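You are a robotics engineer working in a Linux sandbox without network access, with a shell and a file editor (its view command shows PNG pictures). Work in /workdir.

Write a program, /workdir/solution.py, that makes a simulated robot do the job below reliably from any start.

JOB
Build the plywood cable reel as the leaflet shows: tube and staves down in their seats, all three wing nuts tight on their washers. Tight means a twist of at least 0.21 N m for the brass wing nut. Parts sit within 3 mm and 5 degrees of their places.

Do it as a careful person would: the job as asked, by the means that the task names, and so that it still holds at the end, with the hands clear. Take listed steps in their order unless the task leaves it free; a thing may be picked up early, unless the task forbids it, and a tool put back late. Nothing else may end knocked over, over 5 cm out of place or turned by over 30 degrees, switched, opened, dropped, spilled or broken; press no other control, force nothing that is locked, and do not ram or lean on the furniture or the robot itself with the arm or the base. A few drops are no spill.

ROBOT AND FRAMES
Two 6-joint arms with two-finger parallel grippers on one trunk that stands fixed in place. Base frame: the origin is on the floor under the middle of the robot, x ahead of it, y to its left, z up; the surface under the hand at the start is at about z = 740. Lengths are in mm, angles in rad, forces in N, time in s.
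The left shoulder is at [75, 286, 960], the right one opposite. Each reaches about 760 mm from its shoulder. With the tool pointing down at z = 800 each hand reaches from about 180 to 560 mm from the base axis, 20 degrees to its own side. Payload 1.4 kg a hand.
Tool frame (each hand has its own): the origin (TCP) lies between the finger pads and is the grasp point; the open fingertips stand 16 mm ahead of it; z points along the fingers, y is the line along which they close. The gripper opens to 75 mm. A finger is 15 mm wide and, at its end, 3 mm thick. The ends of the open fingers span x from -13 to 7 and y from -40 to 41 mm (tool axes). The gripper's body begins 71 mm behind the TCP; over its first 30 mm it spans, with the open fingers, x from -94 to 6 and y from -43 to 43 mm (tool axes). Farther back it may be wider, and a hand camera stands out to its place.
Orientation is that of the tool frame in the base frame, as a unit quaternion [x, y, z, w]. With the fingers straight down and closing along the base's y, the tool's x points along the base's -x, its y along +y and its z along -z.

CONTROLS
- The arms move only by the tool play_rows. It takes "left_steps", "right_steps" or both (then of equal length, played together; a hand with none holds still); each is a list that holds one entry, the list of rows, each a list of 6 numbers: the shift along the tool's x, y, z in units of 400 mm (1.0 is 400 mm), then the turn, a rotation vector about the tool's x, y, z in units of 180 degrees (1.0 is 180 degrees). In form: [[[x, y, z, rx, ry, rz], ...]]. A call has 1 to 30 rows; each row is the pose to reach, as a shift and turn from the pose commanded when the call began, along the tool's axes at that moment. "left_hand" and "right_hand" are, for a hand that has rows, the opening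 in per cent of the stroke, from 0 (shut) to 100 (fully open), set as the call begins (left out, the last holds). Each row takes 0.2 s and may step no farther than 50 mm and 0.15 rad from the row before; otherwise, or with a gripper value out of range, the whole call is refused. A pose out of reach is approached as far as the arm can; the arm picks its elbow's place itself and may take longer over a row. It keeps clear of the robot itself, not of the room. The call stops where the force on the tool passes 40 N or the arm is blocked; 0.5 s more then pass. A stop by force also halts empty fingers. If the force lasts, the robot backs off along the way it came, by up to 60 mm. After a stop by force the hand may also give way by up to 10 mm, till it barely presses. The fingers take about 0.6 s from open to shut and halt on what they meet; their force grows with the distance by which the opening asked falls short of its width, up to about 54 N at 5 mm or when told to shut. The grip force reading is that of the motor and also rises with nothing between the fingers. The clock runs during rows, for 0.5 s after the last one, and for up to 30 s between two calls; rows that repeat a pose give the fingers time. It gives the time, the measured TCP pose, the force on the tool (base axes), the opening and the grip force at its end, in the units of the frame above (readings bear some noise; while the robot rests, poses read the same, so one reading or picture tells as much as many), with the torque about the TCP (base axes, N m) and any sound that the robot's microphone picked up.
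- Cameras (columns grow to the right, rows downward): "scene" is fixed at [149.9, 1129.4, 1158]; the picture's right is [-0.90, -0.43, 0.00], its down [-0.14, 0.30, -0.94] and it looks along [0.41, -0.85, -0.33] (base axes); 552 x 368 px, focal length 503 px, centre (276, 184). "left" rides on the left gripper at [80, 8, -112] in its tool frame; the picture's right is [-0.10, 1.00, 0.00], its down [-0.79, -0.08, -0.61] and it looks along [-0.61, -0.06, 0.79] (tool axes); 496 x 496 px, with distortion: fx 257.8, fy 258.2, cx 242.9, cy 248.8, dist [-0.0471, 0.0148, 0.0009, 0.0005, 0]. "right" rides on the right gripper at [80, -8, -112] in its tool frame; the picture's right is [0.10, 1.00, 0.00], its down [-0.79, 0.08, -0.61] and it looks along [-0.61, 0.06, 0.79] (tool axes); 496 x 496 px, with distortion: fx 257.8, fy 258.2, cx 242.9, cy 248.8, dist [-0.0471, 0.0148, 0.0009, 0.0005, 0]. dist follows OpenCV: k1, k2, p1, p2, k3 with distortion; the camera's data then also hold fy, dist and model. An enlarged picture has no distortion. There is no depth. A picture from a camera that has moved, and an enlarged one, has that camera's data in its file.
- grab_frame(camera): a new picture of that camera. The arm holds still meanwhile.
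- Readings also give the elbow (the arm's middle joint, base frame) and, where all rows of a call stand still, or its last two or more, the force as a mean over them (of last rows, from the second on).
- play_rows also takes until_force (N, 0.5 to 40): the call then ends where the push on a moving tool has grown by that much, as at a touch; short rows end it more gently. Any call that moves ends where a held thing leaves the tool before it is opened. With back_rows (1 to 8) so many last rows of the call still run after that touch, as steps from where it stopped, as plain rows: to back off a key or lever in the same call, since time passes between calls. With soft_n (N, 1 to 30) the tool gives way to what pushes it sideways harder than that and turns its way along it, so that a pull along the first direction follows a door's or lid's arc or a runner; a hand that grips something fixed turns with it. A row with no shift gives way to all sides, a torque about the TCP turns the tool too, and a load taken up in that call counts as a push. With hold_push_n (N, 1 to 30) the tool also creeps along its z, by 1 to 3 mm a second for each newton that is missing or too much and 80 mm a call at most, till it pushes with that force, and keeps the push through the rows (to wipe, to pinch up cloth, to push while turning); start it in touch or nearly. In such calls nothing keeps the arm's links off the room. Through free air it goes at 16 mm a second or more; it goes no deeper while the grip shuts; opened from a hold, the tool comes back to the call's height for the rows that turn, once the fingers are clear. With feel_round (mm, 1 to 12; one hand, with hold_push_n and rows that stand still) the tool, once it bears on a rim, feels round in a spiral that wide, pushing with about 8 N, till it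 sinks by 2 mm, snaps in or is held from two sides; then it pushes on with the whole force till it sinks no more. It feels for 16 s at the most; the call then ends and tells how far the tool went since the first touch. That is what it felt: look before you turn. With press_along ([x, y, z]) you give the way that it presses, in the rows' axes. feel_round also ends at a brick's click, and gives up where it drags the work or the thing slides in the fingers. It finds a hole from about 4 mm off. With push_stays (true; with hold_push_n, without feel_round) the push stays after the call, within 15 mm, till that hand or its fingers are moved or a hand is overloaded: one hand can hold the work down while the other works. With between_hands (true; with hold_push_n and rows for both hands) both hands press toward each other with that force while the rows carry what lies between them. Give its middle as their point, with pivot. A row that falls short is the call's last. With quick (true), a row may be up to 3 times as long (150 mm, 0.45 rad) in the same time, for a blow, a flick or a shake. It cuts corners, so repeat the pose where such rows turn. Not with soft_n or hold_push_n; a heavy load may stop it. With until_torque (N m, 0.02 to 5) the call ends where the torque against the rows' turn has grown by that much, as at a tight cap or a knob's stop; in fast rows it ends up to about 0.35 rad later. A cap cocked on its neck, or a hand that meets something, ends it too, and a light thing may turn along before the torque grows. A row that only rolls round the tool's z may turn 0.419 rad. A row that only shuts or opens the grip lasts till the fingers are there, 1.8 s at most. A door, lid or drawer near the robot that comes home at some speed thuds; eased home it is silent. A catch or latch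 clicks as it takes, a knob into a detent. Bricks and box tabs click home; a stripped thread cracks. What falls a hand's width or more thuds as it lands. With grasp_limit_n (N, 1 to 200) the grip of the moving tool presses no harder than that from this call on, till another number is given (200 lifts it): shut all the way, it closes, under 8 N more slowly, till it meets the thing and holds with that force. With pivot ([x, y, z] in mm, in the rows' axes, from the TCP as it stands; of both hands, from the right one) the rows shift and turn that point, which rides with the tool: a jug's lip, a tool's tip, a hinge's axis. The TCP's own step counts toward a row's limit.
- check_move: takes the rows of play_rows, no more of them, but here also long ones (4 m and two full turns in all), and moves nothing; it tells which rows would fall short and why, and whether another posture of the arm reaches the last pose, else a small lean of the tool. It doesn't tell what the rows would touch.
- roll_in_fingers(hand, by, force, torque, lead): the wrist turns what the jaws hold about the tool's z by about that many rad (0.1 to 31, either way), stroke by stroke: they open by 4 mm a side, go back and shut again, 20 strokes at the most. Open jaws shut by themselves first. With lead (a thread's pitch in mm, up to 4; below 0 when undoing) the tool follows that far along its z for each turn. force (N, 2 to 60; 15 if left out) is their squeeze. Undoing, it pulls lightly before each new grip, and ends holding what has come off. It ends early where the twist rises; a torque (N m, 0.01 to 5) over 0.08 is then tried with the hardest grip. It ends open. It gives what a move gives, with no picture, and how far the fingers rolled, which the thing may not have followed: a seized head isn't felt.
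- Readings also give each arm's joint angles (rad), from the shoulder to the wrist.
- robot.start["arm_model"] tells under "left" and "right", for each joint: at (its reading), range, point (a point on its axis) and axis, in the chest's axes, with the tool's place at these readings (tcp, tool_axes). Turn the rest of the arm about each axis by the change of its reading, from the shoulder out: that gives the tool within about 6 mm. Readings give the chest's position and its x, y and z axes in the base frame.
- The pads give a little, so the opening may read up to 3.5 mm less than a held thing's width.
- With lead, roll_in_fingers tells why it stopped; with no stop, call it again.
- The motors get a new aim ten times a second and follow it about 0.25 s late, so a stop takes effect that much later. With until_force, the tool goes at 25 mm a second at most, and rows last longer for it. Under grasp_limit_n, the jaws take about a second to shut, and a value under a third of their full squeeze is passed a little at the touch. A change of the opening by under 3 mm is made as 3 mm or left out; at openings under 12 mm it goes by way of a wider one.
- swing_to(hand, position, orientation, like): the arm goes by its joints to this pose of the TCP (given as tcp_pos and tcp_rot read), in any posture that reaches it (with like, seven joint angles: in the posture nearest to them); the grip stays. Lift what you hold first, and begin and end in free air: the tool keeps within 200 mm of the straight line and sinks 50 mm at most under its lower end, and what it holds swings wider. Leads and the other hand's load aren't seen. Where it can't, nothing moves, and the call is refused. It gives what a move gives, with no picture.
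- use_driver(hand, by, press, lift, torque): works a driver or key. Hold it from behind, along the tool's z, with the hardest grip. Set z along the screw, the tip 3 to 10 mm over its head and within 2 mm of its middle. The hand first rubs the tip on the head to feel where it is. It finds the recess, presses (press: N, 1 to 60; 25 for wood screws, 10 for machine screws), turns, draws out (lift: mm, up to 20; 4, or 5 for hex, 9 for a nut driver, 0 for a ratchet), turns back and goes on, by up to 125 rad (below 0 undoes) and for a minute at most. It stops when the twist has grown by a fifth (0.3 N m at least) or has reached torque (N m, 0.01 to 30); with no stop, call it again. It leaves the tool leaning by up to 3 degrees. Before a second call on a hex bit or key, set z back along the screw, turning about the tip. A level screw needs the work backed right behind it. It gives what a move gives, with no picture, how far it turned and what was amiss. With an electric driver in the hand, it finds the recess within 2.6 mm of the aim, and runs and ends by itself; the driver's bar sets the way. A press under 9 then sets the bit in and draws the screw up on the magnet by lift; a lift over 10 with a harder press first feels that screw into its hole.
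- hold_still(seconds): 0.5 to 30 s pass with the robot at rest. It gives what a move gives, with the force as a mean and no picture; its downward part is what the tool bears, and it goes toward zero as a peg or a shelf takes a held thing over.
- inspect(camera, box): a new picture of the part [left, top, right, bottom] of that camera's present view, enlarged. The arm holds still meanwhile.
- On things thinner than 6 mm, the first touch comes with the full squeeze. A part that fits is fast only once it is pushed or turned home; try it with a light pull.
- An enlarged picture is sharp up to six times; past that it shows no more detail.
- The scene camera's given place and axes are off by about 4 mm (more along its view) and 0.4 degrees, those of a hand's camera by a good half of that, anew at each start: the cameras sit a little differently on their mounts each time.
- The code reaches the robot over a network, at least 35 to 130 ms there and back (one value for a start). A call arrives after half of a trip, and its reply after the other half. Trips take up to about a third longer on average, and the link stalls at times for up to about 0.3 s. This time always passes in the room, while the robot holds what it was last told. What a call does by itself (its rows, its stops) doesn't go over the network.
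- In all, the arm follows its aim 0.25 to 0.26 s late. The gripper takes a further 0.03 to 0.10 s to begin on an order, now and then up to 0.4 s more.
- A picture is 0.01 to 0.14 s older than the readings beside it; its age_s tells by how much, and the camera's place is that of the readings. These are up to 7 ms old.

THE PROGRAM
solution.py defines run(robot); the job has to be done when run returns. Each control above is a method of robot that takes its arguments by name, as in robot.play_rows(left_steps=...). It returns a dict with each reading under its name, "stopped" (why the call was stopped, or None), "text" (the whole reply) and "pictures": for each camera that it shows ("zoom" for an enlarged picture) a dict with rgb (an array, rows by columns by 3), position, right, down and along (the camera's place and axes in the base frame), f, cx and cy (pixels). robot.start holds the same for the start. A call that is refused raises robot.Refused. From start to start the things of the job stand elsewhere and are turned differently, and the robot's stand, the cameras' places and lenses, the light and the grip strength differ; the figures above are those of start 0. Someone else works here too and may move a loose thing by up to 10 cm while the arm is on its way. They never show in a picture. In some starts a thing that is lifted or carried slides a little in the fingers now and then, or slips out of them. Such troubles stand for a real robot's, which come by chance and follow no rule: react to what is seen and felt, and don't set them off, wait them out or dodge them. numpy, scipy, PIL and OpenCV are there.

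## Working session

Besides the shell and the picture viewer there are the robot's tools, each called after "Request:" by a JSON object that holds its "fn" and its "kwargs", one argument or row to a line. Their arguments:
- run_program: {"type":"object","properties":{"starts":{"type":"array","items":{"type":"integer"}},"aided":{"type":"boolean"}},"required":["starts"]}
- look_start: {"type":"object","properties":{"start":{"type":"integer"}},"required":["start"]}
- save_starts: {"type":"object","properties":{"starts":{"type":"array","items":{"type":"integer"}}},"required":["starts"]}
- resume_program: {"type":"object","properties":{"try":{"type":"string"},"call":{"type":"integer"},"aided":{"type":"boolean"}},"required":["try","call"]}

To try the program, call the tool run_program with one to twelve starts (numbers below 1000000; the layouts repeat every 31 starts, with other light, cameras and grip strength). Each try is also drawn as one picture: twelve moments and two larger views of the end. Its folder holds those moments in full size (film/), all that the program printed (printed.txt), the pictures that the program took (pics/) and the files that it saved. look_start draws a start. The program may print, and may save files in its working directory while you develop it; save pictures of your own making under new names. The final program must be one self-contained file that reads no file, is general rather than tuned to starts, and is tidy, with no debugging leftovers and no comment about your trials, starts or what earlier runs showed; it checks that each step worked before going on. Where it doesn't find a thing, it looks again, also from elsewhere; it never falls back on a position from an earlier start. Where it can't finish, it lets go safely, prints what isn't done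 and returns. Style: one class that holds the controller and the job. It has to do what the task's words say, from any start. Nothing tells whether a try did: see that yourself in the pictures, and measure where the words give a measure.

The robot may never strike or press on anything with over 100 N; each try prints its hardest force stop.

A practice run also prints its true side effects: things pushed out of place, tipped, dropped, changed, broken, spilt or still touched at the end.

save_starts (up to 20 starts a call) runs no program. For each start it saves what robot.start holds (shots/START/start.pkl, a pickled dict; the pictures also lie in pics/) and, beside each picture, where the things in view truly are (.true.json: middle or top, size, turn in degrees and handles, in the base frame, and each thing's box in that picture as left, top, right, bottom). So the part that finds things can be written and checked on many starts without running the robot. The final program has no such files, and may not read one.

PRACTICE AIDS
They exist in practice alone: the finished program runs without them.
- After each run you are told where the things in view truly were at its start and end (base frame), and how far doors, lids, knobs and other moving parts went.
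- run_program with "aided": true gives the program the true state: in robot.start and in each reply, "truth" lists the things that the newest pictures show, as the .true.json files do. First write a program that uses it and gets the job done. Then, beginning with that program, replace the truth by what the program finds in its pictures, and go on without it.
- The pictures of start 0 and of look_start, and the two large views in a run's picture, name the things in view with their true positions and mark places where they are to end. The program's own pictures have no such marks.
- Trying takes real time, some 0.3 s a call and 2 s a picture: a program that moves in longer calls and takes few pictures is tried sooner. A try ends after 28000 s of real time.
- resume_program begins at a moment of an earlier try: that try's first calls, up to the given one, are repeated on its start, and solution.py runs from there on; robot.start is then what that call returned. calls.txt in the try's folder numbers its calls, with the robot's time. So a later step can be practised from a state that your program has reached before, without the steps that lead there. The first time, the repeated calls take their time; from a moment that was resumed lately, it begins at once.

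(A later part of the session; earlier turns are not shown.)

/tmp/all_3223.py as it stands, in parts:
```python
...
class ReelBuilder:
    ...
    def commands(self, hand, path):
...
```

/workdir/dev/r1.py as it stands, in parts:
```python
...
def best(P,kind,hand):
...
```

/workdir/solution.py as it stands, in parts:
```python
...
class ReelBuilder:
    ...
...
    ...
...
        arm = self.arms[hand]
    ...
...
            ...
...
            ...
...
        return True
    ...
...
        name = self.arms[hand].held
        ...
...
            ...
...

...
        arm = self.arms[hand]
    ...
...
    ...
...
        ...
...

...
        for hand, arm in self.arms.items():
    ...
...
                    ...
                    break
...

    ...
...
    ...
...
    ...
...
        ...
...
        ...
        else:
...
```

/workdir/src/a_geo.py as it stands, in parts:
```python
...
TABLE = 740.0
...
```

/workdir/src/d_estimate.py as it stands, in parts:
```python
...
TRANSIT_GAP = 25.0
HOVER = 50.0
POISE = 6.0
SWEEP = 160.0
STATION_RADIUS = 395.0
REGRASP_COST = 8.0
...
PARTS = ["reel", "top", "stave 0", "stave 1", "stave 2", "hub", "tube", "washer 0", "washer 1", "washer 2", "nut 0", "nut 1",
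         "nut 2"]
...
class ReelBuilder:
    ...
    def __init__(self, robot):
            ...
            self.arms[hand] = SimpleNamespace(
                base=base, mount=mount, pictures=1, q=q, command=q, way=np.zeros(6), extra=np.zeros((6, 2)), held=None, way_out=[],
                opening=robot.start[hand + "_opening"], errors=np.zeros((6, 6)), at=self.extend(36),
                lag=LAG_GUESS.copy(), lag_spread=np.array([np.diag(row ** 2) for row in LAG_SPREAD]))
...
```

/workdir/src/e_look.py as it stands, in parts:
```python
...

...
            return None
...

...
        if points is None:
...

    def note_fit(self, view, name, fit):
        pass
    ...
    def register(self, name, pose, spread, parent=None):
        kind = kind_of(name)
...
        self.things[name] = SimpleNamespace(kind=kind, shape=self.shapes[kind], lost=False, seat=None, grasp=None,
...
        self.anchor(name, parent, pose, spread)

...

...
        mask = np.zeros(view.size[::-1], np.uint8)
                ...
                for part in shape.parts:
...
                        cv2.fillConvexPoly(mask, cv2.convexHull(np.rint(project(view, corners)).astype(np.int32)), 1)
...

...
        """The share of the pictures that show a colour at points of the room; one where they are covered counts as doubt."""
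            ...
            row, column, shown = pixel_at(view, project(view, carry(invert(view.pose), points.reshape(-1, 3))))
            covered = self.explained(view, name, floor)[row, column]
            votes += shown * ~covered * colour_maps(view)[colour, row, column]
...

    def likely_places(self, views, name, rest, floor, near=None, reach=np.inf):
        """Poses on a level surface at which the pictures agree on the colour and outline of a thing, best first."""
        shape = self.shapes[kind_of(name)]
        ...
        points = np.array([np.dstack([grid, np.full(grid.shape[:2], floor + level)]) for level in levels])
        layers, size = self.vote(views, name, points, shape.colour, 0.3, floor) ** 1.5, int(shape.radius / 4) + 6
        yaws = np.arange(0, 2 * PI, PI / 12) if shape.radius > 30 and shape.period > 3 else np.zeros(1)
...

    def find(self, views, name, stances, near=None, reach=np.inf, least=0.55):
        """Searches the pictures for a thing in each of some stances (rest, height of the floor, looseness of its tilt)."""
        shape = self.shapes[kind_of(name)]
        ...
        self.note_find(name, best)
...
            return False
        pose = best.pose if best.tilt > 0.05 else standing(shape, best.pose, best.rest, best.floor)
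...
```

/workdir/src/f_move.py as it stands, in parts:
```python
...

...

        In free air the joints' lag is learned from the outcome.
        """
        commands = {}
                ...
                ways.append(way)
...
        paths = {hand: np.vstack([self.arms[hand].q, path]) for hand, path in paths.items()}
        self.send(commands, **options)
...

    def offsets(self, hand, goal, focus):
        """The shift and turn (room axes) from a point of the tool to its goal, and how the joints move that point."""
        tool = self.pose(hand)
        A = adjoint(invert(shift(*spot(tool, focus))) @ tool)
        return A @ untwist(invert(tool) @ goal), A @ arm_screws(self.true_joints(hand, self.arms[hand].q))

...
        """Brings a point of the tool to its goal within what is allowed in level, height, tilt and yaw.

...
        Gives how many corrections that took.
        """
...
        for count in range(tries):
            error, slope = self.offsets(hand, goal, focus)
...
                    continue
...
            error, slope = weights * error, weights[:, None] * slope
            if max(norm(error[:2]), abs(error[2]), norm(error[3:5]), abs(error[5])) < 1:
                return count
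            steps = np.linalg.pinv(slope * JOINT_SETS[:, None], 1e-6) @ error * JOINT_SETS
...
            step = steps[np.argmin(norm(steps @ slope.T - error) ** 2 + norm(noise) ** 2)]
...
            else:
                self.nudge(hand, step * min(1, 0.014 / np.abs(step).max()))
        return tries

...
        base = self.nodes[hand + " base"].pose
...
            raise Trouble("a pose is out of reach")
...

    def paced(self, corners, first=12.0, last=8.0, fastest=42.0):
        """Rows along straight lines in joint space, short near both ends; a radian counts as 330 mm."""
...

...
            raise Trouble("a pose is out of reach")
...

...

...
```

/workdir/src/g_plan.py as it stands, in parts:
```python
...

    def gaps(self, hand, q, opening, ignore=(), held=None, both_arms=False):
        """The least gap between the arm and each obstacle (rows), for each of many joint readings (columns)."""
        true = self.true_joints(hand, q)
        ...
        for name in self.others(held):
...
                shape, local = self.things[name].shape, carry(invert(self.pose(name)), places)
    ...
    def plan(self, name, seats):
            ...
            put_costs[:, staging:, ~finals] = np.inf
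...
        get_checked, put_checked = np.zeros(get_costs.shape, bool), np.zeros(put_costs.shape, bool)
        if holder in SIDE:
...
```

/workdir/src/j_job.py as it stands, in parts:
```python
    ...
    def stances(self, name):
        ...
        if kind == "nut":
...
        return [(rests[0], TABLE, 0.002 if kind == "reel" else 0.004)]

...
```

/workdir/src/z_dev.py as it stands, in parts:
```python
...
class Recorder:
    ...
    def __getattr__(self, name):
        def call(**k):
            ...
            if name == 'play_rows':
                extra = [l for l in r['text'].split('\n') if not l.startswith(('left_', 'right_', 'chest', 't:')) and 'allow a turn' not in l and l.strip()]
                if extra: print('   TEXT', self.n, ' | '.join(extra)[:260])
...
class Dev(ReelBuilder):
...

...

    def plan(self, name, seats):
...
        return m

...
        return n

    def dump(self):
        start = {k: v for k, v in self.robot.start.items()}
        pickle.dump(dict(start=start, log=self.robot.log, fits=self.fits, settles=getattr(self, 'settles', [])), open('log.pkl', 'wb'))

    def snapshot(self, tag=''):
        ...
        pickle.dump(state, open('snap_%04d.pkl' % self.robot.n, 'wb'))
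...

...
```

```bash
cd /workdir && python3 - <<'E'
p='/workdir/src/f_move.py'; s=open(p).read()
a=s.index('    def offsets('); b=s.index('    def paced(')
s=s[:a]+'''    def offsets(self, hand, goal, focus):
        """The shift and turn (room axes) from a point of the tool to its goal, and how the joints move that point."""
        tool = self.pose(hand)
        A = adjoint(invert(shift(*spot(tool, focus))) @ tool)
        return A @ untwist(invert(tool) @ goal), A @ arm_screws(self.true_joints(hand, self.arms[hand].q))

    def settle(self, hand, goal, allowed, focus=np.zeros(3), tries=7):
        """Brings a point of the tool to its goal within what is allowed in level, height, tilt and yaw.

        Where no height is given, it brings the point to where a turn of the shoulder alone lowers it onto the goal.
        Gives how many corrections that took.
        """
        level, height, tilt, yaw = allowed
        weights = 1 / np.array([level, level, height or 1, tilt, tilt, yaw])
        for count in range(tries):
            error, slope = self.offsets(hand, goal, focus)
            if height is None:
                if not 0.3 * POISE < -error[2] < 2 * POISE:
                    self.lower(hand, -error[2] - POISE, focus)
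                    continue
                share = slope[:, 1] / slope[2, 1]
                error, slope = error - share * error[2], slope - np.outer(share, slope[2])
            error, slope = weights * error, weights[:, None] * slope
            if max(norm(error[:2]), abs(error[2]), norm(error[3:5]), abs(error[5])) < 1:
                return count
            steps = np.linalg.pinv(slope * JOINT_SETS[:, None], 1e-6) @ error * JOINT_SETS
            noise = norm(slope.T) * 0.6 * (PULSE_NOISE * JOINT_SETS + 0.2 * np.abs(steps))
            step = steps[np.argmin(norm(steps @ slope.T - error) ** 2 + norm(noise) ** 2)]
            if np.abs(step).max() > 0.025:
                self.play({hand: self.arms[hand].q + np.array([step / 2, step])})
            else:
                self.nudge(hand, step * min(1, 0.014 / np.abs(step).max()))
        return tries

    def poised(self, hand, goal):
        """The pose a little above the goal from which a turn of the shoulder alone lowers the tool onto it."""
        base = self.nodes[hand + " base"].pose
        true = arm_joints(invert(base) @ goal)
        if joint_slack(true) < -0.2:
            raise Trouble("a pose is out of reach")
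        true[1] -= POISE / (norm((goal - base)[:2, 3]) - 20)
        return base @ arm_frames(true)[6]

    def lower(self, hand, depth, focus=np.zeros(3)):
        """Lowers a point of the tool by the shoulder alone, so that friction keeps the other joints where they are."""
        angle = -depth / self.offsets(hand, self.pose(hand), focus)[1][2, 1]
        shares = np.minimum(np.arange(1, abs(depth) / 4 + 2) * 4 / abs(depth), 1)
        shoulder = np.eye(6)[1]
        self.send({hand: self.lead(hand, self.arms[hand].q + shares[:, None] * angle * shoulder, np.sign(angle) * shoulder)})

    def relax(self, hand):
        """Takes all push out of the arm."""
        self.send({hand: self.lead(hand, self.arms[hand].q[None], 0.0)})

    def set_jaws(self, hand, opening, force=200):
        self.send({hand: self.arms[hand].command[None]}, opening, grasp_limit_n=force)

'''+s[b:]
s=s.replace('''    def play(self, paths, free=True, **options):
        """Moves the hands along paths of joint readings. In free air the joints' lag is learned from the outcome."""''','''    def play(self, paths, free=True, press=0.0, focus=np.zeros(3), **options):
        """Moves the hands along paths of joint readings, bearing down with a force at a point of the tool.

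        In free air the joints' lag is learned from the outcome.
        """''')
s=s.replace('''            commands[hand] = self.lead(hand, np.vstack([path, path[-1:]]), np.array(ways + ways[-1:]))
''','''            path = np.vstack([path, path[-1:]])
            bearing = weight_torques(path, press / 9.81, focus)[1] / STIFFNESS
            commands[hand] = self.lead(hand, path, np.array(ways + ways[-1:])) + bearing
''')
s+='''    def move(self, hand, goal, opening=None):
        """Brings the joints through free air to the given readings."""
        if joint_slack(goal) < 0:
            raise Trouble("a pose is out of reach")
        self.play({hand: self.route(hand, goal, max(self.arms[hand].opening, opening or 0))}, opening=opening)

    def park(self, hand):
        heading = 0.6 * SIDE[hand]
        goal = arm_joints(pointing(polar(250, heading, 40), heading, 0.2))
        if np.abs(goal - self.arms[hand].q).max() > 0.1:
            self.move(hand, goal)

    def travel(self, hand, tool, opening=None):
        """Brings the tool through free air to a pose, with the other arm out of the way."""
        self.park(OTHER[hand])
        self.move(hand, self.solve(hand, tool), opening)

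'''
open(p,'w').write(s)

p='/workdir/src/d_estimate.py'; s=open(p).read()
s=s.replace('HOVER = 50.0\n','HOVER = 50.0\nPOISE = 6.0\n')
a=s.index('# Per kind: the height'); b=s.index('PARTS = [')
s=s[:a]+'''# Per kind: the height of the seat over the reel, how far above it the part first meets its guide, how closely it has to
# be aimed there (level, tilt, yaw), and the way in (outward, upward), which ends where the part is let go.
SEATINGS = {kind: SimpleNamespace(height=height, guide=guide, aim=aim, entry=entry)
            for kind, height, guide, aim, entry in [
                ("tube", -GROOVE, GROOVE, (0.4, 0.015, 1.0), [(0, 45), (0, 22), (0, 0)]),
                ("stave", -GROOVE, GROOVE, (0.5, 0.012, 0.01), [(25, 35), (0, 22), (0, 0)]),
                ("top", 132, 27, (0.6, 0.015, 0.012), [(0, 60), (0, 43), (0, 0)]),
                ("hub", 132, 15, (0.5, 0.02, 0.012), [(0, 48), (0, 30), (0, 0)]),
                ("washer", 134, 13, (0.5, 0.06, 1.0), [(0, 45), (0, 28), (0, RIB)]),
                ("nut", 136, 11, (0.4, 0.03, 0.1), [(0, 42), (0, 25), (0, 2)])]}
'''+s[b:]
s=s.replace('held=None,\n','held=None, way_out=[],\n')
open(p,'w').write(s)

p='/workdir/src/g_plan.py'; s=open(p).read()
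s=s.replace('if name not in ignore and self.nodes[name].parent != hand:','if not {name, self.nodes[name].parent} & {hand, *ignore}:')
s=s.replace('''        for hand, index in thing.failed:
            costs[index] += 4
''','''        np.add.at(costs, thing.failed, 4.0)
''')
open(p,'w').write(s)

p='/workdir/src/e_look.py'; s=open(p).read()
s=s.replace('''    def explained(self, view, name):
        """The pixels that other known things cover."""''','''    def explained(self, view, name, floor):
        """The pixels that other known things cover, as far as they stand out over a floor."""''')
s=s.replace('''                    corners = carry(invert(view.pose) @ self.pose(other), part)
                    if corners[:, 2].min() > 10:''','''                    places = carry(self.pose(other), part)
                    corners = carry(invert(view.pose), places)
                    if corners[:, 2].min() > 10 and (floor < TABLE + 50 or places[:, 2].max() > floor + 5):''')
s=s.replace('def vote(self, views, name, points, colour, doubt):','def vote(self, views, name, points, colour, doubt, floor=TABLE):').replace('self.explained(view, name)[row','self.explained(view, name, floor)[row').replace('shape.colour, 0.3) ** 1.5','shape.colour, 0.3, floor) ** 1.5')
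s=s.replace('''        self.things[name] = SimpleNamespace(kind=kind, shape=self.shapes[kind], lost=False, seat=None, grasp=None, failed=[])
''','''        failed = self.things[name].failed if name in self.things else []
        self.things[name] = SimpleNamespace(kind=kind, shape=self.shapes[kind], lost=False, seat=None, grasp=None,
                                            failed=failed)
''')
s=s.replace('''    def note_fit(self, view''','''    def slack(self, name):
        """How far a thing may have gone from its estimate unnoticed: in the fingers, in its seat, or lying loose."""
        thing, pose = self.things[name], self.pose(name)
        if self.nodes[name].parent in SIDE:
            A = adjoint(invert(self.nodes[name].pose))
            return A @ np.diag(np.square([3, 1, 3, 0.03, 0.12, 0.05])) @ A.T
        if thing.kind == "rod":
            return None
        if thing.seat is not None:
            return self.room_spread(name, pose, 0.6, 0.5, 0.005, 0.8 if thing.kind == "nut" else 0.01)
        return self.room_spread(name, pose, 5, 0.3, 0.004, 8 / thing.shape.radius if thing.shape.period else 0.002)

    def look(self, camera, names, points=None):
        """Observes things in a picture of some points, by default of the first thing. Gives what was seen of each."""
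        if points is None:
            outline = carry(self.pose(names[0]), self.things[names[0]].shape.outline)
            points = np.vstack([outline + shift for shift in 12 * np.r_[np.eye(3), -np.eye(3)]])
        view = self.shoot(camera, points)
        return {name: self.observe(view, name, self.slack(name)) for name in names}

    def note_fit(self, view''',1)
open(p,'w').write(s)
E
cat > src/h_handle.py <<'E'
    # ------------------------------------------------------------ handling

    def touch_down(self, hand, goal, allowed, via=()):
        """Lowers the tool onto a pose at which it, or what it holds, meets a surface."""
        self.glide(hand, [*via, self.poised(hand, goal)])
        self.settle(hand, goal, allowed, tries=5)
        self.lower(hand, (self.pose(hand) - goal)[2, 3] + 7)

    def withdraw(self, hand):
        """Leaves a tight place by the way that led into it."""
        arm = self.arms[hand]
        way, arm.way_out = arm.way_out, []
        if way:
            self.glide(hand, way, free=False)

    def grasp(self, hand, name, grasp):
        """Shuts the jaws on a thing. Gives False, without touching it, where it turns out to lie otherwise than planned."""
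        arm, thing, planned = self.arms[hand], self.things[name], self.pose(name)
        self.travel(hand, self.approach(name, planned, grasp.pose)[0], grasp.opening)
        if self.look(hand, [name])[name] is False:
            thing.lost = True
            raise Trouble(f"the {name} is not where it was")
        change = untwist(invert(planned @ grasp.pose) @ self.pose(name) @ grasp.pose)
        if norm(change[:3]) > 12 or norm(change[3:]) > 0.2:
            return False
        hover, near, goal = self.approach(name, self.pose(name), grasp.pose)
        arm.way_out = [near, hover]
        if thing.kind == "top":
            self.glide(hand, [near])
            self.look(hand, [name])
            near, goal = self.approach(name, self.pose(name), grasp.pose)[1:]
            self.settle(hand, near, (1.2, 4, 0.03, 0.03), FINGERTIP * UP)
            self.glide(hand, [goal], step=4)
            self.settle(hand, goal, (1.2, 2, 0.04, 0.04), FINGERTIP * UP)
        elif grasp.floor:
            self.touch_down(hand, goal, (1.2, None, 0.02, 0.04), [near])
        else:
            self.glide(hand, [near, goal])
            self.settle(hand, goal, (1.5, 4, 0.03, 0.04), tries=4)
        self.set_jaws(hand, 0, 30 if thing.shape.mass < 0.05 else 200)
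        thing.grasp = grasp
        if not self.holds(hand, grasp):
            self.set_jaws(hand, grasp.opening)
            raise Trouble(f"the jaws missed the {name}")
        return True

    def holds(self, hand, grasp):
        opening = self.arms[hand].opening
        return opening > 1.5 if grasp.width is None else -5 < opening - grasp.width < 5

    def pick(self, move, name):
        hand, grasp, thing = move.hand, move.grasp, self.things[name]
        thing.failed.append(move.index)
        if self.grasp(hand, name, grasp):
            self.reparent(name, hand)
            self.arms[hand].held = name
            self.loosen(name, self.slack(name) / 4)
            self.withdraw(hand)
            self.check_hold(hand)
        thing.failed.pop()

    def check_hold(self, hand):
        """Makes sure that the hand still has its thing, and sees how it sits in the fingers."""
        name = self.arms[hand].held
        grasp = self.things[name].grasp
        if not self.holds(hand, grasp):
            raise Trouble(f"the {name} has left the fingers")
        if grasp.width is not None and self.look(hand, [name])[name] is False:
            self.loosen(name, 6 * self.slack(name))
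            if self.look(hand, [name])[name] is False:
                print(f"the {name} doesn't look right in the fingers")

    def let_go(self, hand, parent=None):
        """Opens the jaws on a thing that is borne by something else now, and withdraws."""
        arm = self.arms[hand]
        name, grasp = arm.held, invert(self.nodes[arm.held].pose)
        self.reparent(name, parent)
        arm.held = None
        self.relax(hand)
        self.set_jaws(hand, self.things[name].grasp.opening)
        arm.way_out = self.approach(name, self.pose(name), grasp)[1::-1]
        self.withdraw(hand)

    def put(self, move, name):
        """Sets the held thing down on a free spot."""
        hand, thing = move.hand, self.things[name]
        self.travel(hand, self.approach(name, move.place, invert(self.nodes[name].pose))[0])
        self.check_hold(hand)
        hover, near, goal = self.approach(name, move.place, invert(self.nodes[name].pose))
        self.arms[hand].way_out = [near, hover]
        self.touch_down(hand, goal, (3, None, 0.025, 0.06), [near])
        result = shift(*(self.pose(name) - move.place)[:2, 3]) @ move.result
        self.let_go(hand)
        self.anchor(name, None, result, self.room_spread(name, result, 2, 0.7, 0.01, 2 / thing.shape.radius))
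        thing.lost = thing.grasp.width is None

    def locate(self, name):
        """Searches for a thing near where it was, from several sides, and then all over the table."""
        near, views = self.centre(name), []
        self.things[name].lost = True
        offsets = {hand: near[:2] - self.nodes[hand + " base"].pose[:2, 3] for hand in SIDE}
        nearer = min(SIDE, key=lambda hand: norm(offsets[hand]))
        for count, (hand, side) in enumerate([(nearer, 0.2), (nearer, -0.2), (OTHER[nearer], 0.0)]):
            distance, heading = norm(offsets[hand]), np.arctan2(offsets[hand][1], offsets[hand][0]) + side
            radius = np.clip(distance - 110, 240, 440)
            tool = pointing(polar(radius, heading, 25), heading, (radius - 240) / 450, 2 * side)
            self.travel(hand, self.nodes[hand + " base"].pose @ tool, 75)
            views.append(self.shoot(hand))
            if count and self.find(views, name, self.stances(name), near[:2], 140, least=0.65):
                return
        for hand in SIDE:
            self.park(hand)
        if not self.find(views + self.survey_pictures(), name, self.stances(name)):
            raise Trouble(f"the {name} is nowhere to be seen")

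    def recover(self):
        """After trouble: notes what has left the fingers, and gets the hands out of tight places."""
        for hand, arm in self.arms.items():
            if arm.held and not self.holds(hand, self.things[arm.held].grasp):
                name, arm.held = arm.held, None
                self.reparent(name, None)
                self.things[name].lost = True
            if arm.way_out and not arm.held:
                self.relax(hand)
                self.set_jaws(hand, max(arm.opening, 40))
            try:
                self.withdraw(hand)
            except Trouble as trouble:
                print(trouble)

    def bring(self, name, to_seat=True):
        """Brings a part to its seat, or just out of the reel's way, by as many picks and puts as that takes."""
        troubles = 0
        for _ in range(24):
            try:
                if self.things[name].lost:
                    self.locate(name)
                move = self.plan(name, self.seats(name) if to_seat else None)
                if self.nodes[name].parent != move.hand:
                    self.pick(move, name)
                elif move.last and to_seat:
                    return self.mount(move, name)
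                else:
                    self.put(move, name)
                    if move.last and not self.things[name].lost:
                        return
            except Trouble as trouble:
                print(trouble)
                troubles += 1
                self.recover()
                if troubles > 7:
                    break
        raise Trouble(f"the {name} could not be brought to its place")

    # ------------------------------------------------------------ mounting

    def sight(self, hand, name, guide, seat, whole=False):
        """Observes the held part together with what it is to go onto."""
        shape = self.things[name].shape
        foot = shape.outline[shape.outline[:, 2] < shape.low[2] + 25]
        points = np.vstack([carry(self.pose(name), foot), carry(self.pose(guide) @ seat, foot)])
        if whole:
            points = np.vstack([points, carry(self.pose("reel"), self.shapes["reel"].outline)])
        names = ["reel"] + [other for other in self.others(name) if self.nodes[other].parent == "reel"
                            and (whole or self.things[other].kind in ("rod", "hub", "top"))] + [name]
        seen = self.look(hand, names, points)
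        if seen[name] is False:
            self.check_hold(hand)
        return seen

    def aim(self, hand, name, guide, seat, miss):
        """Poises the held part over the point where it meets its guide. Gives the point of the tool that it leads with."""
        seating, shape = SEATINGS[self.things[name].kind], self.things[name].shape
        level, tilt, yaw = seating.aim
        for count in range(4):
            self.sight(hand, name, guide, seat)
            goal = shift(*miss) @ self.pose(guide) @ seat @ shift(z=seating.guide) @ invert(self.nodes[name].pose)
            focus = spot(self.nodes[name].pose, np.r_[shape.centre[:2], shape.low[2]])
            loose = 1 + 0.25 * count
            if not self.settle(hand, goal, (level * loose, None, tilt * loose, yaw * loose), focus):
                break
        return focus

    def height_over(self, name, guide, seat):
        shape = self.things[name].shape
        return (spot(self.pose(name), shape.centre) - spot(self.pose(guide) @ seat, shape.centre))[2]

    def mount(self, move, name):
        """Puts the held part into its seat, lets go, and checks that it is down."""
        hand, thing, arm = move.hand, self.things[name], self.arms[move.hand]
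        seating, guide = SEATINGS[thing.kind], "reel"
        if thing.kind in ("washer", "nut"):
            guide = min((f"rod {k}" for k in range(3)), key=lambda rod: norm((self.pose(rod) - move.place)[:2, 3]))
        seat = invert(self.pose(guide)) @ move.place

        def entry():
            return [pose @ invert(self.nodes[name].pose) for pose in self.entry(name, self.pose(guide) @ seat)]

        self.travel(hand, entry()[0])
        self.check_hold(hand)
        if self.sight(hand, name, guide, seat, whole=True)["reel"] is False:
            self.note_trouble("reel not seen")
        arm.way_out = entry()[1::-1]
        meeting = self.pose(guide) @ seat @ shift(z=seating.guide) @ invert(self.nodes[name].pose)
        self.glide(hand, [entry()[1], self.poised(hand, meeting)])
        for attempt in range(6):
            focus = self.aim(hand, name, guide, seat, self.rng.normal(size=2) * 0.5 * (attempt > 1))
            if thing.kind == "nut":
                return self.screw_on(hand, name, guide)
            self.lower(hand, self.height_over(name, guide, seat) - seating.guide + 11, focus)
            self.note_step(name, "lowered", self.height_over(name, guide, seat) - seating.guide)
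            if self.height_over(name, guide, seat) < seating.guide - 3:
                break
            self.lower(hand, -POISE, focus)
        else:
            raise Trouble(f"the {name} doesn't go in")
        self.glide(hand, [entry()[-1]], step=3, free=False, press=3 + 9.81 * thing.shape.mass, focus=focus)
        self.note_step(name, "pressed", self.height_over(name, guide, seat))
        self.let_go(hand, "reel")
        thing.seat = invert(self.pose("reel")) @ self.pose(guide) @ seat
        self.anchor(name, "reel", thing.seat, [0.8, 0.8, 2, 0.015, 0.015, 0.015])
        self.look(hand, ["reel", name])
        self.look(hand, [name, "reel"])
        self.note_step(name, "seated", untwist(invert(thing.seat) @ self.nodes[name].pose) * [1, 1, 1, 57, 57, 57])

    def note_step(self, *what):
        pass

    def note_trouble(self, what):
        print(what)

E
git init -q . 2>/dev/null; printf 'runs\nshots\nsnaps\nv\npics\nstart0\n__pycache__\n' > .gitignore; mv src/h_job.py src/j_job.py; cat >> src/j_job.py <<'E'
    def drag_reel(self, place):
        """Pulls the reel over the table by one of its rods."""
        grasps = self.shapes["reel"].grasps
        poses = np.array([grasp.pose for grasp in grasps])
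        start, way = self.pose("reel"), np.r_[place - self.centre("reel")[:2], 0]
        leading = unit((start @ poses - start)[:, :2, 3]) @ unit(way[:2])
        costs = {hand: 4 * (1 - leading) + sum(self.move_cost(hand, "reel", shift(*share * way) @ start, poses, grasps[0].opening, False)
                                               for share in (0, 0.5, 1.1)) for hand in SIDE}
        hand = min(SIDE, key=lambda hand: costs[hand].min())
        if np.isinf(costs[hand].min()):
            raise Trouble("no way to pull the reel")
        grasp = grasps[costs[hand].argmin()]
        if self.grasp(hand, "reel", grasp):
            before = self.pose(hand)
            try:
                self.glide(hand, [shift(*way + 6 * unit(way)) @ before], step=5, free=False, press=1.5)
            finally:
                pose = shift(*(self.pose(hand) - before)[:2, 3]) @ self.pose("reel")
                self.anchor("reel", None, pose, self.room_spread("reel", pose, 3 + norm(way) / 20, 0.5, 0.002, norm(way) / 600))
                self.arms[hand].way_out = self.approach("reel", self.pose(hand), EYE)[1::-1]
            self.relax(hand)
            self.set_jaws(hand, grasp.opening)
            self.withdraw(hand)
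            self.things["reel"].lost = not self.look(hand, ["reel"])["reel"]

    def station_reel(self):
        """Brings the bottom flange to where the left hand can work all three rods from above."""
        for _ in range(5):
            try:
                if self.things["reel"].lost:
                    self.locate("reel")
                place, blockers = self.choose_station()
                if norm(place - self.centre("reel")[:2]) < 14:
                    return
                self.kept = self.centre("reel")[:2], place
                for name in blockers:
                    self.bring(name, to_seat=False)
                self.drag_reel(place)
            except Trouble as trouble:
                print(trouble)
                self.recover()
            finally:
                self.kept = None

E
python3 - <<'E'
p='/workdir/src/e_look.py'; s=open(p).read()
s=s.replace('near=None, reach=np.inf):\n        """Searches the pictures','near=None, reach=np.inf, least=0.55):\n        """Searches the pictures').replace('if best.quality < 0.5:\n            return False','if best.quality < least:\n            return False')
open(p,'w').write(s)
p='/workdir/src/j_job.py'; s=open(p).read()
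s=s.replace('''            return [(rest, TABLE + 3, 0.06) for rest in rests]
''','''            raised = [self.pose("top")[2, 3]] if self.things["top"].seat is not None else []
            return [(rest, floor, 0.04) for floor in raised + [TABLE + 2] for rest in rests]
''')
open(p,'w').write(s)
p='/workdir/src/z_dev.py'; s=open(p).read()
s=s.replace('''    def dump(self):''','''    def note_step(self, *what):
        self.say(*[np.round(w, 2) if not isinstance(w, str) else w for w in what])

    def plan(self, name, seats):
        t0 = time.process_time(); m = super().plan(name, seats)
        self.say('plan', name, ' '.join('%s%d/%.0f' % (c[0][0], c[1], c[2]) for c in self.chain), '%.0fs' % (time.process_time() - t0))
        return m

    def settle(self, hand, goal, allowed, focus=np.zeros(3), tries=7):
        n = super().settle(hand, goal, allowed, focus, tries)
        self.settles = getattr(self, 'settles', []) + [(self.robot.n, n)]
        return n

    def dump(self):''')
s=s.replace("log=self.robot.log, fits=self.fits)","log=self.robot.log, fits=self.fits, settles=getattr(self, 'settles', []))")
s=s.replace("        self.say('SNAP', tag)","        if tag: self.say('SNAP', tag)")
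open(p,'w').write(s)
E
cat > dev/t_all.py <<'E'
def run(robot):
    b = Dev(Recorder(robot))
    try:
        b.survey(); b.snapshot('survey')
        b.station_reel(); b.snapshot('stationed')
        for name in ['tube', 'stave 0', 'stave 1', 'stave 2', 'top', 'hub', 'washer 0']:
            b.bring(name); b.snapshot(name)
    except Exception:
        traceback.print_exc(limit=-3)
    finally:
        b.dump()
E
./build.sh dev/t_all.py; git add -A >/dev/null; git commit -qm "planner, handling" ; echo ok
```

```text
2076 solution.py
okbash: git: command not found
bash: git: command not found
```

Request:
{"fn": "run_program", "kwargs": {
  "starts": [6,1],
  "aided": true
}}

```text
start 6: the program ran to its end; ended at 365 s after 263 calls; force stops 0; side effects: none; picture: runs/014_start6/film.png
truly, at the start (base frame, mm): bottom flange with tie rods middle [430.0, 224.0, 820.0], turned -87.0 degrees; arbor tube middle [607.0, 238.0, 808.0], turned -102.0 degrees; drum stave middle [293.0, -270.0, 803.0], turned -143.0 degrees; drum stave middle [386.0, -182.0, 803.0], turned 0.0 degrees; drum stave middle [564.0, -226.0, 803.0], turned 102.0 degrees; top flange middle [437.0, 551.0, 768.0], turned 79.0 degrees; hub plate middle [517.0, 5.0, 748.0], turned 178.0 degrees; wide washer middle [391.0, 12.0, 757.0], turned -94.0 degrees; wide washer middle [389.0, -32.0, 757.0], turned -94.0 degrees; wide washer middle [386.0, -76.0, 757.0], turned -94.0 degrees; brass wing nut middle [246.0, 22.0, 745.0], turned 11.0 degrees; brass wing nut middle [572.0, -122.0, 745.0], turned -46.0 degrees; brass wing nut middle [223.0, -126.0, 745.0], turned -115.0 degrees; hardware board middle [354.0, -30.0, 748.0], turned -94.0 degrees; flange rest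 middle [457.0, 496.0, 752.0], turned -79.0 degrees
truly, at the end (base frame, mm): bottom flange with tie rods middle [430.0, 224.0, 820.0], turned -87.0 degrees; arbor tube middle [430.0, 224.0, 814.0], turned 148.0 degrees; drum stave middle [405.0, 176.0, 809.0], turned -117.0 degrees; drum stave middle [400.0, 270.0, 809.0], turned 123.0 degrees; drum stave middle [484.0, 227.0, 809.0], turned 3.0 degrees; top flange middle [440.0, 556.0, 768.0], turned 80.0 degrees; hub plate middle [517.0, 5.0, 748.0], turned 178.0 degrees; wide washer middle [391.0, 12.0, 757.0], turned -94.0 degrees; wide washer middle [389.0, -32.0, 757.0], turned -94.0 degrees; wide washer middle [386.0, -76.0, 757.0], turned -94.0 degrees; brass wing nut middle [246.0, 22.0, 745.0], turned 11.0 degrees; brass wing nut middle [572.0, -122.0, 745.0], turned -46.0 degrees; brass wing nut middle [223.0, -126.0, 745.0], turned -115.0 degrees; flange rest middle [458.0, 497.0, 752.0], turned -78.0 degrees
[19 15s] SNAP survey
[19 15s] SNAP stationed
[19 15s] plan tube l35/1 1s
[27 41s] plan tube l240/2 1s
[46 70s] tube lowered -6.18
[47 72s] tube pressed 0.38
[52 76s] tube seated [ 0.4  -0.11  0.26 -0.19  0.5  -0.01]
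[52 76s] SNAP tube
[52 76s] plan stave 0 l116/0 0s
[59 87s] plan stave 0 l136/0 0s
[78 114s] stave 0 lowered -6.8
[79 115s] stave 0 pressed -1.68
[84 119s] stave 0 seated [ 0.02  0.03 -0.94  0.09  0.1   0.1 ]
[84 119s] SNAP stave 0
[84 119s] plan stave 1 r101/9 r27/1 0s
[92 134s] plan stave 1 r136/9 l117/1 0s
[99 147s] plan stave 1 l117/1 0s
[107 163s] plan stave 1 l136/1 0s
[115 173s] stave 1 lowered -6.15
[116 174s] stave 1 pressed -0.63
[121 178s] stave 1 seated [-0.57 -0.5  -0.25 -0.03 -0.   -0.04]
[121 178s] SNAP stave 1
[121 178s] plan stave 2 l11/0 0s
[128 191s] plan stave 2 l136/1 0s
[137 202s] stave 2 lowered -6.09
[138 203s] stave 2 pressed -1.36
[143 207s] stave 2 seated [-0.12  0.37 -0.84  0.07  0.24 -0.16]
[143 207s] SNAP stave 2
[143 207s] plan top l17/3 0s
the jaws missed the top
[160 231s] plan top l27/3 0s
the jaws missed the top
[184 260s] plan top l2/3 0s
the jaws missed the top
[208 289s] plan top l18/3 0s
the top is not where it was
[214 298s] plan top l16/0 0s
the jaws missed the top
[238 328s] plan top l28/1 0s
the top is not where it was
[244 338s] plan top l19/4 0s
the jaws missed the top
[261 362s] plan top l3/4 0s
the top is not where it was
Traceback (most recent call last):
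  File "solution.py", line 2072, in run
    b.bring(name); b.snapshot(name)
    ~~~~~~~^^^^^^
  File "solution.py", line 1779, in bring
    raise Trouble(f"the {name} could not be brought to its place")
<run_path>.Trouble: the top could not be brought to its place

start 1: the program ran to its end; ended at 472 s after 372 calls; force stops 0; side effects: none; picture: runs/014_start1/film.png
truly, at the start (base frame, mm): bottom flange with tie rods middle [487.0, 203.0, 820.0], turned 90.0 degrees; arbor tube middle [599.0, 383.0, 808.0], turned 141.0 degrees; drum stave middle [318.0, -300.0, 803.0], turned -173.0 degrees; drum stave middle [447.0, -316.0, 803.0], turned 30.0 degrees; drum stave middle [548.0, -256.0, 803.0], turned -1.0 degrees; top flange middle [392.0, 563.0, 763.0], turned -172.0 degrees; hub plate middle [603.0, -90.0, 748.0], turned -92.0 degrees; wide washer middle [412.0, -4.0, 757.0], turned -101.0 degrees; wide washer middle [403.0, -47.0, 757.0], turned -101.0 degrees; wide washer middle [394.0, -90.0, 757.0], turned -101.0 degrees; brass wing nut middle [494.0, -93.0, 745.0], turned 113.0 degrees; brass wing nut middle [358.0, -167.0, 745.0], turned 96.0 degrees; brass wing nut middle [333.0, 132.0, 745.0], turned 81.0 degrees; hardware board middle [369.0, -40.0, 748.0], turned -101.0 degrees
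truly, at the end (base frame, mm): bottom flange with tie rods middle [459.0, 237.0, 820.0], turned 85.0 degrees; arbor tube middle [459.0, 237.0, 814.0], turned 118.0 degrees; drum stave middle [399.0, 242.0, 811.0], turned 178.0 degrees; drum stave middle [491.0, 281.0, 809.0], turned 53.0 degrees; top flange middle [388.0, 575.0, 762.0], turned -166.0 degrees; hub plate middle [603.0, -90.0, 748.0], turned -92.0 degrees; wide washer middle [412.0, -4.0, 757.0], turned -101.0 degrees; wide washer middle [403.0, -47.0, 757.0], turned -101.0 degrees; brass wing nut middle [494.0, -93.0, 745.0], turned 113.0 degrees; brass wing nut middle [358.0, -167.0, 745.0], turned 96.0 degrees; brass wing nut middle [333.0, 132.0, 745.0], turned 81.0 degrees; flange rest middle [434.0, 482.0, 752.0], turned -68.0 degrees

   TEXT 295 stops so far: 1
   TEXT 296 stops so far: 1
   TEXT 297 stops so far: 1
   TEXT 298 stops so far: 1
   TEXT 299 stops so far: 1
   TEXT 300 stops so far: 1
   TEXT 301 stops so far: 1
   TEXT 302 stops so far: 1
the jaws missed the top
   TEXT 303 stops so far: 1
   TEXT 304 stops so far: 1
   TEXT 305 stops so far: 1
[305 393s] plan top l12/3 0s
   TEXT 306 stops so far: 1
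   TEXT 308 stops so far: 1
   TEXT 310 stops so far: 1
   TEXT 311 stops so far: 1
   TEXT 312 stops so far: 1
   TEXT 313 stops so far: 1
   TEXT 314 stops so far: 1
   TEXT 315 stops so far: 1
   TEXT 316 stops so far: 1
   TEXT 317 stops so far: 1
   TEXT 318 stops so far: 1
   TEXT 319 stops so far: 1
   TEXT 320 stops so far: 1
   TEXT 321 stops so far: 1
the jaws missed the top
   TEXT 322 stops so far: 1
   TEXT 323 stops so far: 1
   TEXT 324 stops so far: 1
[324 416s] plan top l11/4 0s
   TEXT 325 stops so far: 1
   TEXT 327 stops so far: 1
   TEXT 329 stops so far: 1
   TEXT 330 stops so far: 1
   TEXT 331 stops so far: 1
   TEXT 332 stops so far: 1
   TEXT 333 stops so far: 1
   TEXT 334 stops so far: 1
   TEXT 335 stops so far: 1
   TEXT 336 stops so far: 1
   TEXT 337 stops so far: 1
   TEXT 338 stops so far: 1
   TEXT 339 stops so far: 1
   TEXT 340 stops so far: 1
   TEXT 341 stops so far: 1
   TEXT 342 stops so far: 1
   TEXT 343 stops so far: 1
   TEXT 344 stops so far: 1
   TEXT 345 stops so far: 1
the jaws missed the top
   TEXT 346 stops so far: 1
   TEXT 347 stops so far: 1
   TEXT 348 stops so far: 1
[348 445s] plan top l10/4 0s
   TEXT 349 stops so far: 1
   TEXT 351 stops so far: 1
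   TEXT 353 stops so far: 1
   TEXT 354 stops so far: 1
   TEXT 355 stops so far: 1
   TEXT 356 stops so far: 1
   TEXT 357 stops so far: 1
   TEXT 358 stops so far: 1
   TEXT 359 stops so far: 1
   TEXT 360 stops so far: 1
   TEXT 361 stops so far: 1
   TEXT 362 stops so far: 1
   TEXT 363 stops so far: 1
   TEXT 364 stops so far: 1
   TEXT 365 stops so far: 1
   TEXT 366 stops so far: 1
   TEXT 367 stops so far: 1
   TEXT 368 stops so far: 1
   TEXT 369 stops so far: 1
the jaws missed the top
   TEXT 370 stops so far: 1
   TEXT 371 stops so far: 1
   TEXT 372 stops so far: 1
Traceback (most recent call last):
  File "solution.py", line 2072, in run
    b.bring(name); b.snapshot(name)
    ~~~~~~~^^^^^^
  File "solution.py", line 1779, in bring
    raise Trouble(f"the {name} could not be brought to its place")
<run_path>.Trouble: the top could not be brought to its place
```

```bash
cd /workdir && mkdir -p bak && cp -r src bak/014 && sed -i "s/not l.startswith(('left_', 'right_', 'chest', 't:'))/not l.startswith(('left_', 'right_', 'chest', 't:', 'stops so far'))/" src/z_dev.py && grep -v "stops so far" runs/014_start1/printed.txt | head -42; cat > dev/lg.py <<'E'
# lg.py run first last [hand] : one line per call
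import pickle,sys,numpy as np
np.set_printoptions(precision=1,suppress=True,linewidth=200)
d=pickle.load(open('/workdir/runs/%s/log.pkl'%sys.argv[1],'rb')); a,b=int(sys.argv[2]),int(sys.argv[3]); h=sys.argv[4] if len(sys.argv)>4 else 'left'
n0=d.get('n0',0)
for i,(n,k,r) in enumerate(d['log'],n0+1):
    if a<=i<=b:
        if 'left_tcp_pos' in r:
            print(i,n[:4],len(k.get(h+'_steps',[[]])[0]),k.get(h+'_hand','') and round(k[h+'_hand']*.75),np.array(r[h+'_tcp_pos']),'F',np.array(r[h+'_ft_force']),'o',r[h+'_opening'],r[h+'_grip_force'],r['stopped'] or '')
        else:
            print(i,n[:4],' '.join('%s q%.2f s%.0f n%d'%(f['name'],f['quality'],f['surprise'],len(f['good'])) for f in d['fits'] if f['n']==i))
E
python3 dev/lg.py 014_start6 144 166
```

```text
[19 15s] SNAP survey
[30 45s] SNAP stationed
[30 45s] plan tube l15/1 1s
[37 58s] plan tube l240/1 0s
[43 67s] tube lowered -4.68
[44 68s] tube pressed 0.48
[49 72s] tube seated [-0.07 -0.06 -0.42 -0.06  0.77  0.04]
[49 72s] SNAP tube
[49 72s] plan stave 0 l128/4 0s
[57 85s] plan stave 0 l136/2 0s
[72 107s] stave 0 lowered -3.2
[73 108s] stave 0 pressed -1.7
[78 112s] stave 0 seated [-0.29  0.45 -0.18  0.03  0.05  0.3 ]
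[78 112s] SNAP stave 0
[78 112s] plan stave 1 r41/3 0s
[86 128s] plan stave 1 r136/4 0s
[96 140s] stave 1 lowered -6.51
[97 141s] stave 1 pressed -1.21
[102 146s] stave 1 seated [-0.82 -0.53  0.4  -0.    0.17  0.62]
[102 146s] SNAP stave 1
[102 146s] plan stave 2 r3/12 r90/3 0s
[110 158s] plan stave 2 r136/12 r90/3 0s
[118 173s] plan stave 2 r90/3 0s
[125 184s] plan stave 2 r136/4 0s
solution.py:1340: RuntimeWarning: divide by zero encountered in scalar divide
  self.nudge(hand, step * min(1, 0.014 / np.abs(step).max()))
[162 230s] stave 2 lowered 3.36
   STOP 167 stopped in row 6 (right hand): the arm was blocked (hand on something outside); the commanded pose is now the measured one
the move was cut short: stopped in row 6 (right hand): the arm was blocked (hand on something outside); the commanded pose is now the measured one
[169 239s] plan stave 2 r136/3 0s
[206 277s] stave 2 lowered -5.79
[207 278s] stave 2 pressed -0.01
[212 282s] stave 2 seated [0. 0. 0. 0. 0. 0.]
[212 282s] SNAP stave 2
[212 282s] plan top l27/0 0s
the jaws missed the top
[232 311s] plan top l26/1 0s
the jaws missed the top
[252 333s] plan top l28/1 0s
the jaws missed the top
[269 352s] plan top l25/1 0s
the jaws missed the top
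144 play 11 32 [351.8 466.6 833.7] F [-2.3 -4.5  0.9] o 32.9 0.0 
145 insp top q0.93 s2 n159
146 play 6  [350.2 467.5 802.1] F [ 0.5 -0.3  2.6] o 32.9 0.0 
147 insp top q0.84 s0 n153
148 play 7  [350.6 466.4 794.9] F [-4.  -0.7 14.1] o 32.6 0.1 
149 play 3  [350.7 466.9 794.9] F [-7.9 -5.4 14.5] o 32.6 0.0 
150 play 3  [350.8 467.6 795.1] F [-7.6 -4.9 14.2] o 32.6 0.0 
151 play 3  [351.2 467.2 795.1] F [-6.1 -4.5 16. ] o 32.6 0.1 
152 play 3  [351.2 467.7 795.1] F [-7.1 -4.9 15.6] o 32.6 0.0 
153 play 3  [351.7 467.4 795.1] F [-7.  -5.8 17.6] o 32.6 0.1 
154 play 3  [351.8 467.7 795.2] F [-7.9 -4.6 17.9] o 32.6 0.0 
155 play 3  [351.6 468.  795.4] F [-6.7 -4.4 19.4] o 32.6 0.1 
156 play 1 0.0 [362.3 479.9 794.1] F [-4.4 -1.2 15.8] o 0.0 35.5 
157 play 1 32 [354.  470.4 794.9] F [-6.7 -3.4 18.5] o 31.4 0.0 
158 play 1  [354.3 470.1 796.2] F [-4.5 -3.4 10.9] o 31.4 0.0 
159 play 1 40 [352.5 468.3 797.8] F [-0.3 -0.2  1.8] o 40.0 0.0 
160 play 9  [355.  470.9 815. ] F [-0.7 -0.3 -3.7] o 40.0 0.1 
161 play 21 32 [567.4 529.9 816.5] F [-12.7  -3.5  -0.3] o 31.8 0.2 
162 insp top q0.91 s5 n150
163 play 4  [561.1 528.8 795.2] F [8.2 2.3 4.7] o 31.8 0.1 
164 insp top q0.91 s7 n148
165 play 2  [560.6 529.6 795.5] F [-10.8  -3.4   2.8] o 31.8 1.0 
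166 play 2  [560.4 530.1 795.4] F [-10.3  -3.4   2.8] o 31.8 0.2 
```

View /workdir/runs/014_start1/film.png

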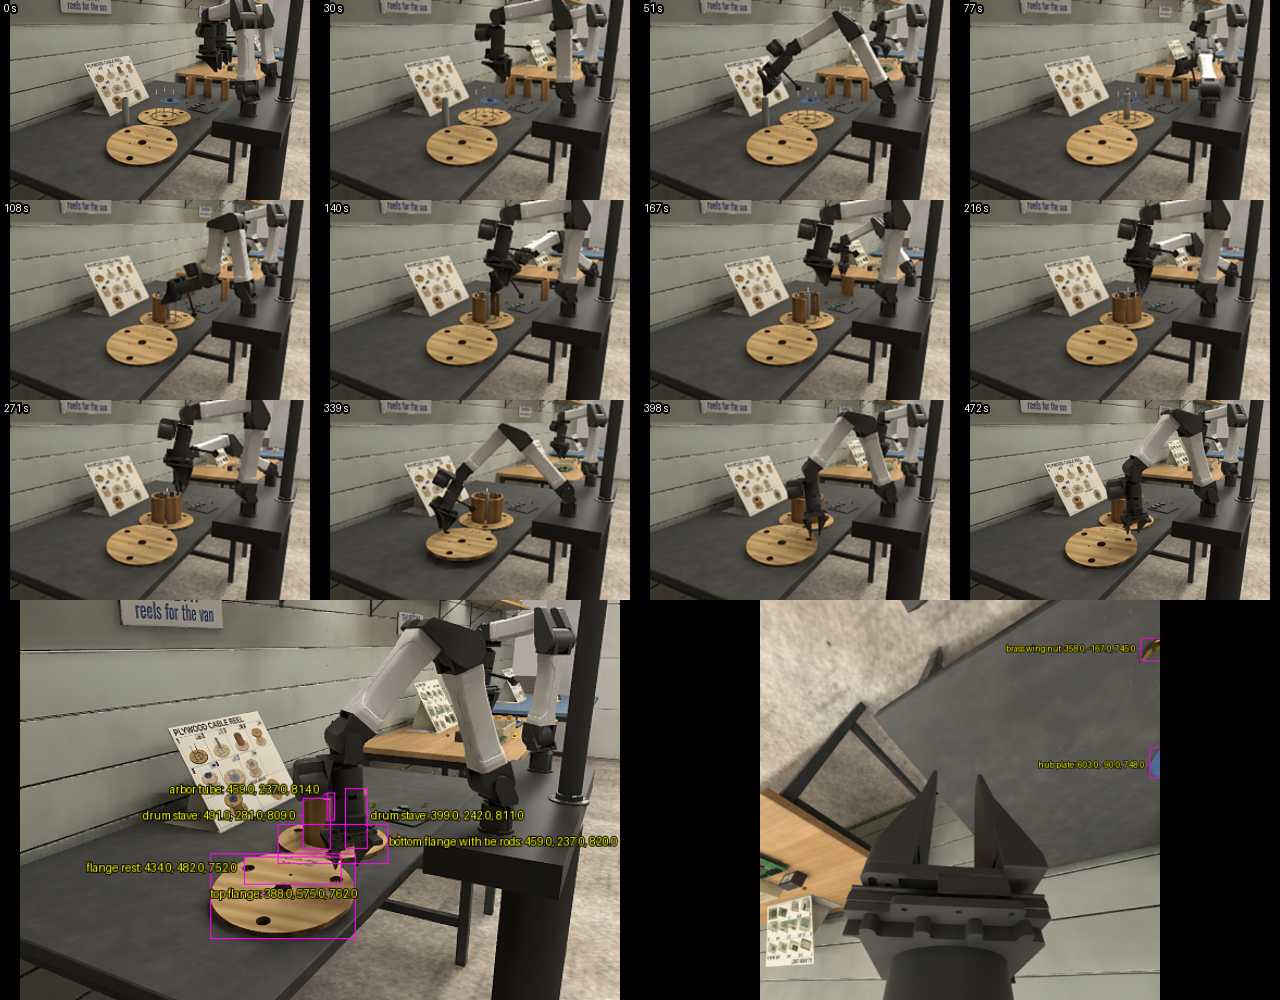

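```bash
cd /workdir && ls runs/014_start6/pics | grep png | tail -22 | tr '\n' ' '; sed -n 143,150p runs/014_start6/calls.txt | cut -c1-150; python3 - <<'E'
import glob,sys
sys.path.insert(0,'dev')
from mont import mont
f=[x for x in sorted(glob.glob('runs/014_start6/pics/*.png'))]
import pickle
d=pickle.load(open('runs/014_start6/log.pkl','rb'))
sh={x['n']:x['shot'] for x in d['fits']}
f=[x for x in f if '/000_' not in x]
ns=[n for n in sh if n>144][:6]
print(ns)
mont([f[sh[n]-1] for n in ns],3,size=420)
E
```

```text
154_zoom.png 156_zoom.png 160_zoom.png 166_zoom.png 167_zoom.png 170_zoom.png 172_zoom.png 189_zoom.png 191_zoom.png 215_zoom.png 217_zoom.png 241_zoom.png 243_left.png 245_left.png 247_zoom.png 249_zoom.png 273_zoom.png 275_left.png 277_left.png 280_zoom.png 282_zoom.png 298_zoom.png 143 207.7 s inspect
144 210.9 s play_rows
145 211.0 s inspect
146 212.9 s play_rows
147 213.0 s inspect
148 215.0 s play_rows
149 216.2 s play_rows
150 217.4 s play_rows
[145, 147, 162, 164, 186, 188]
```

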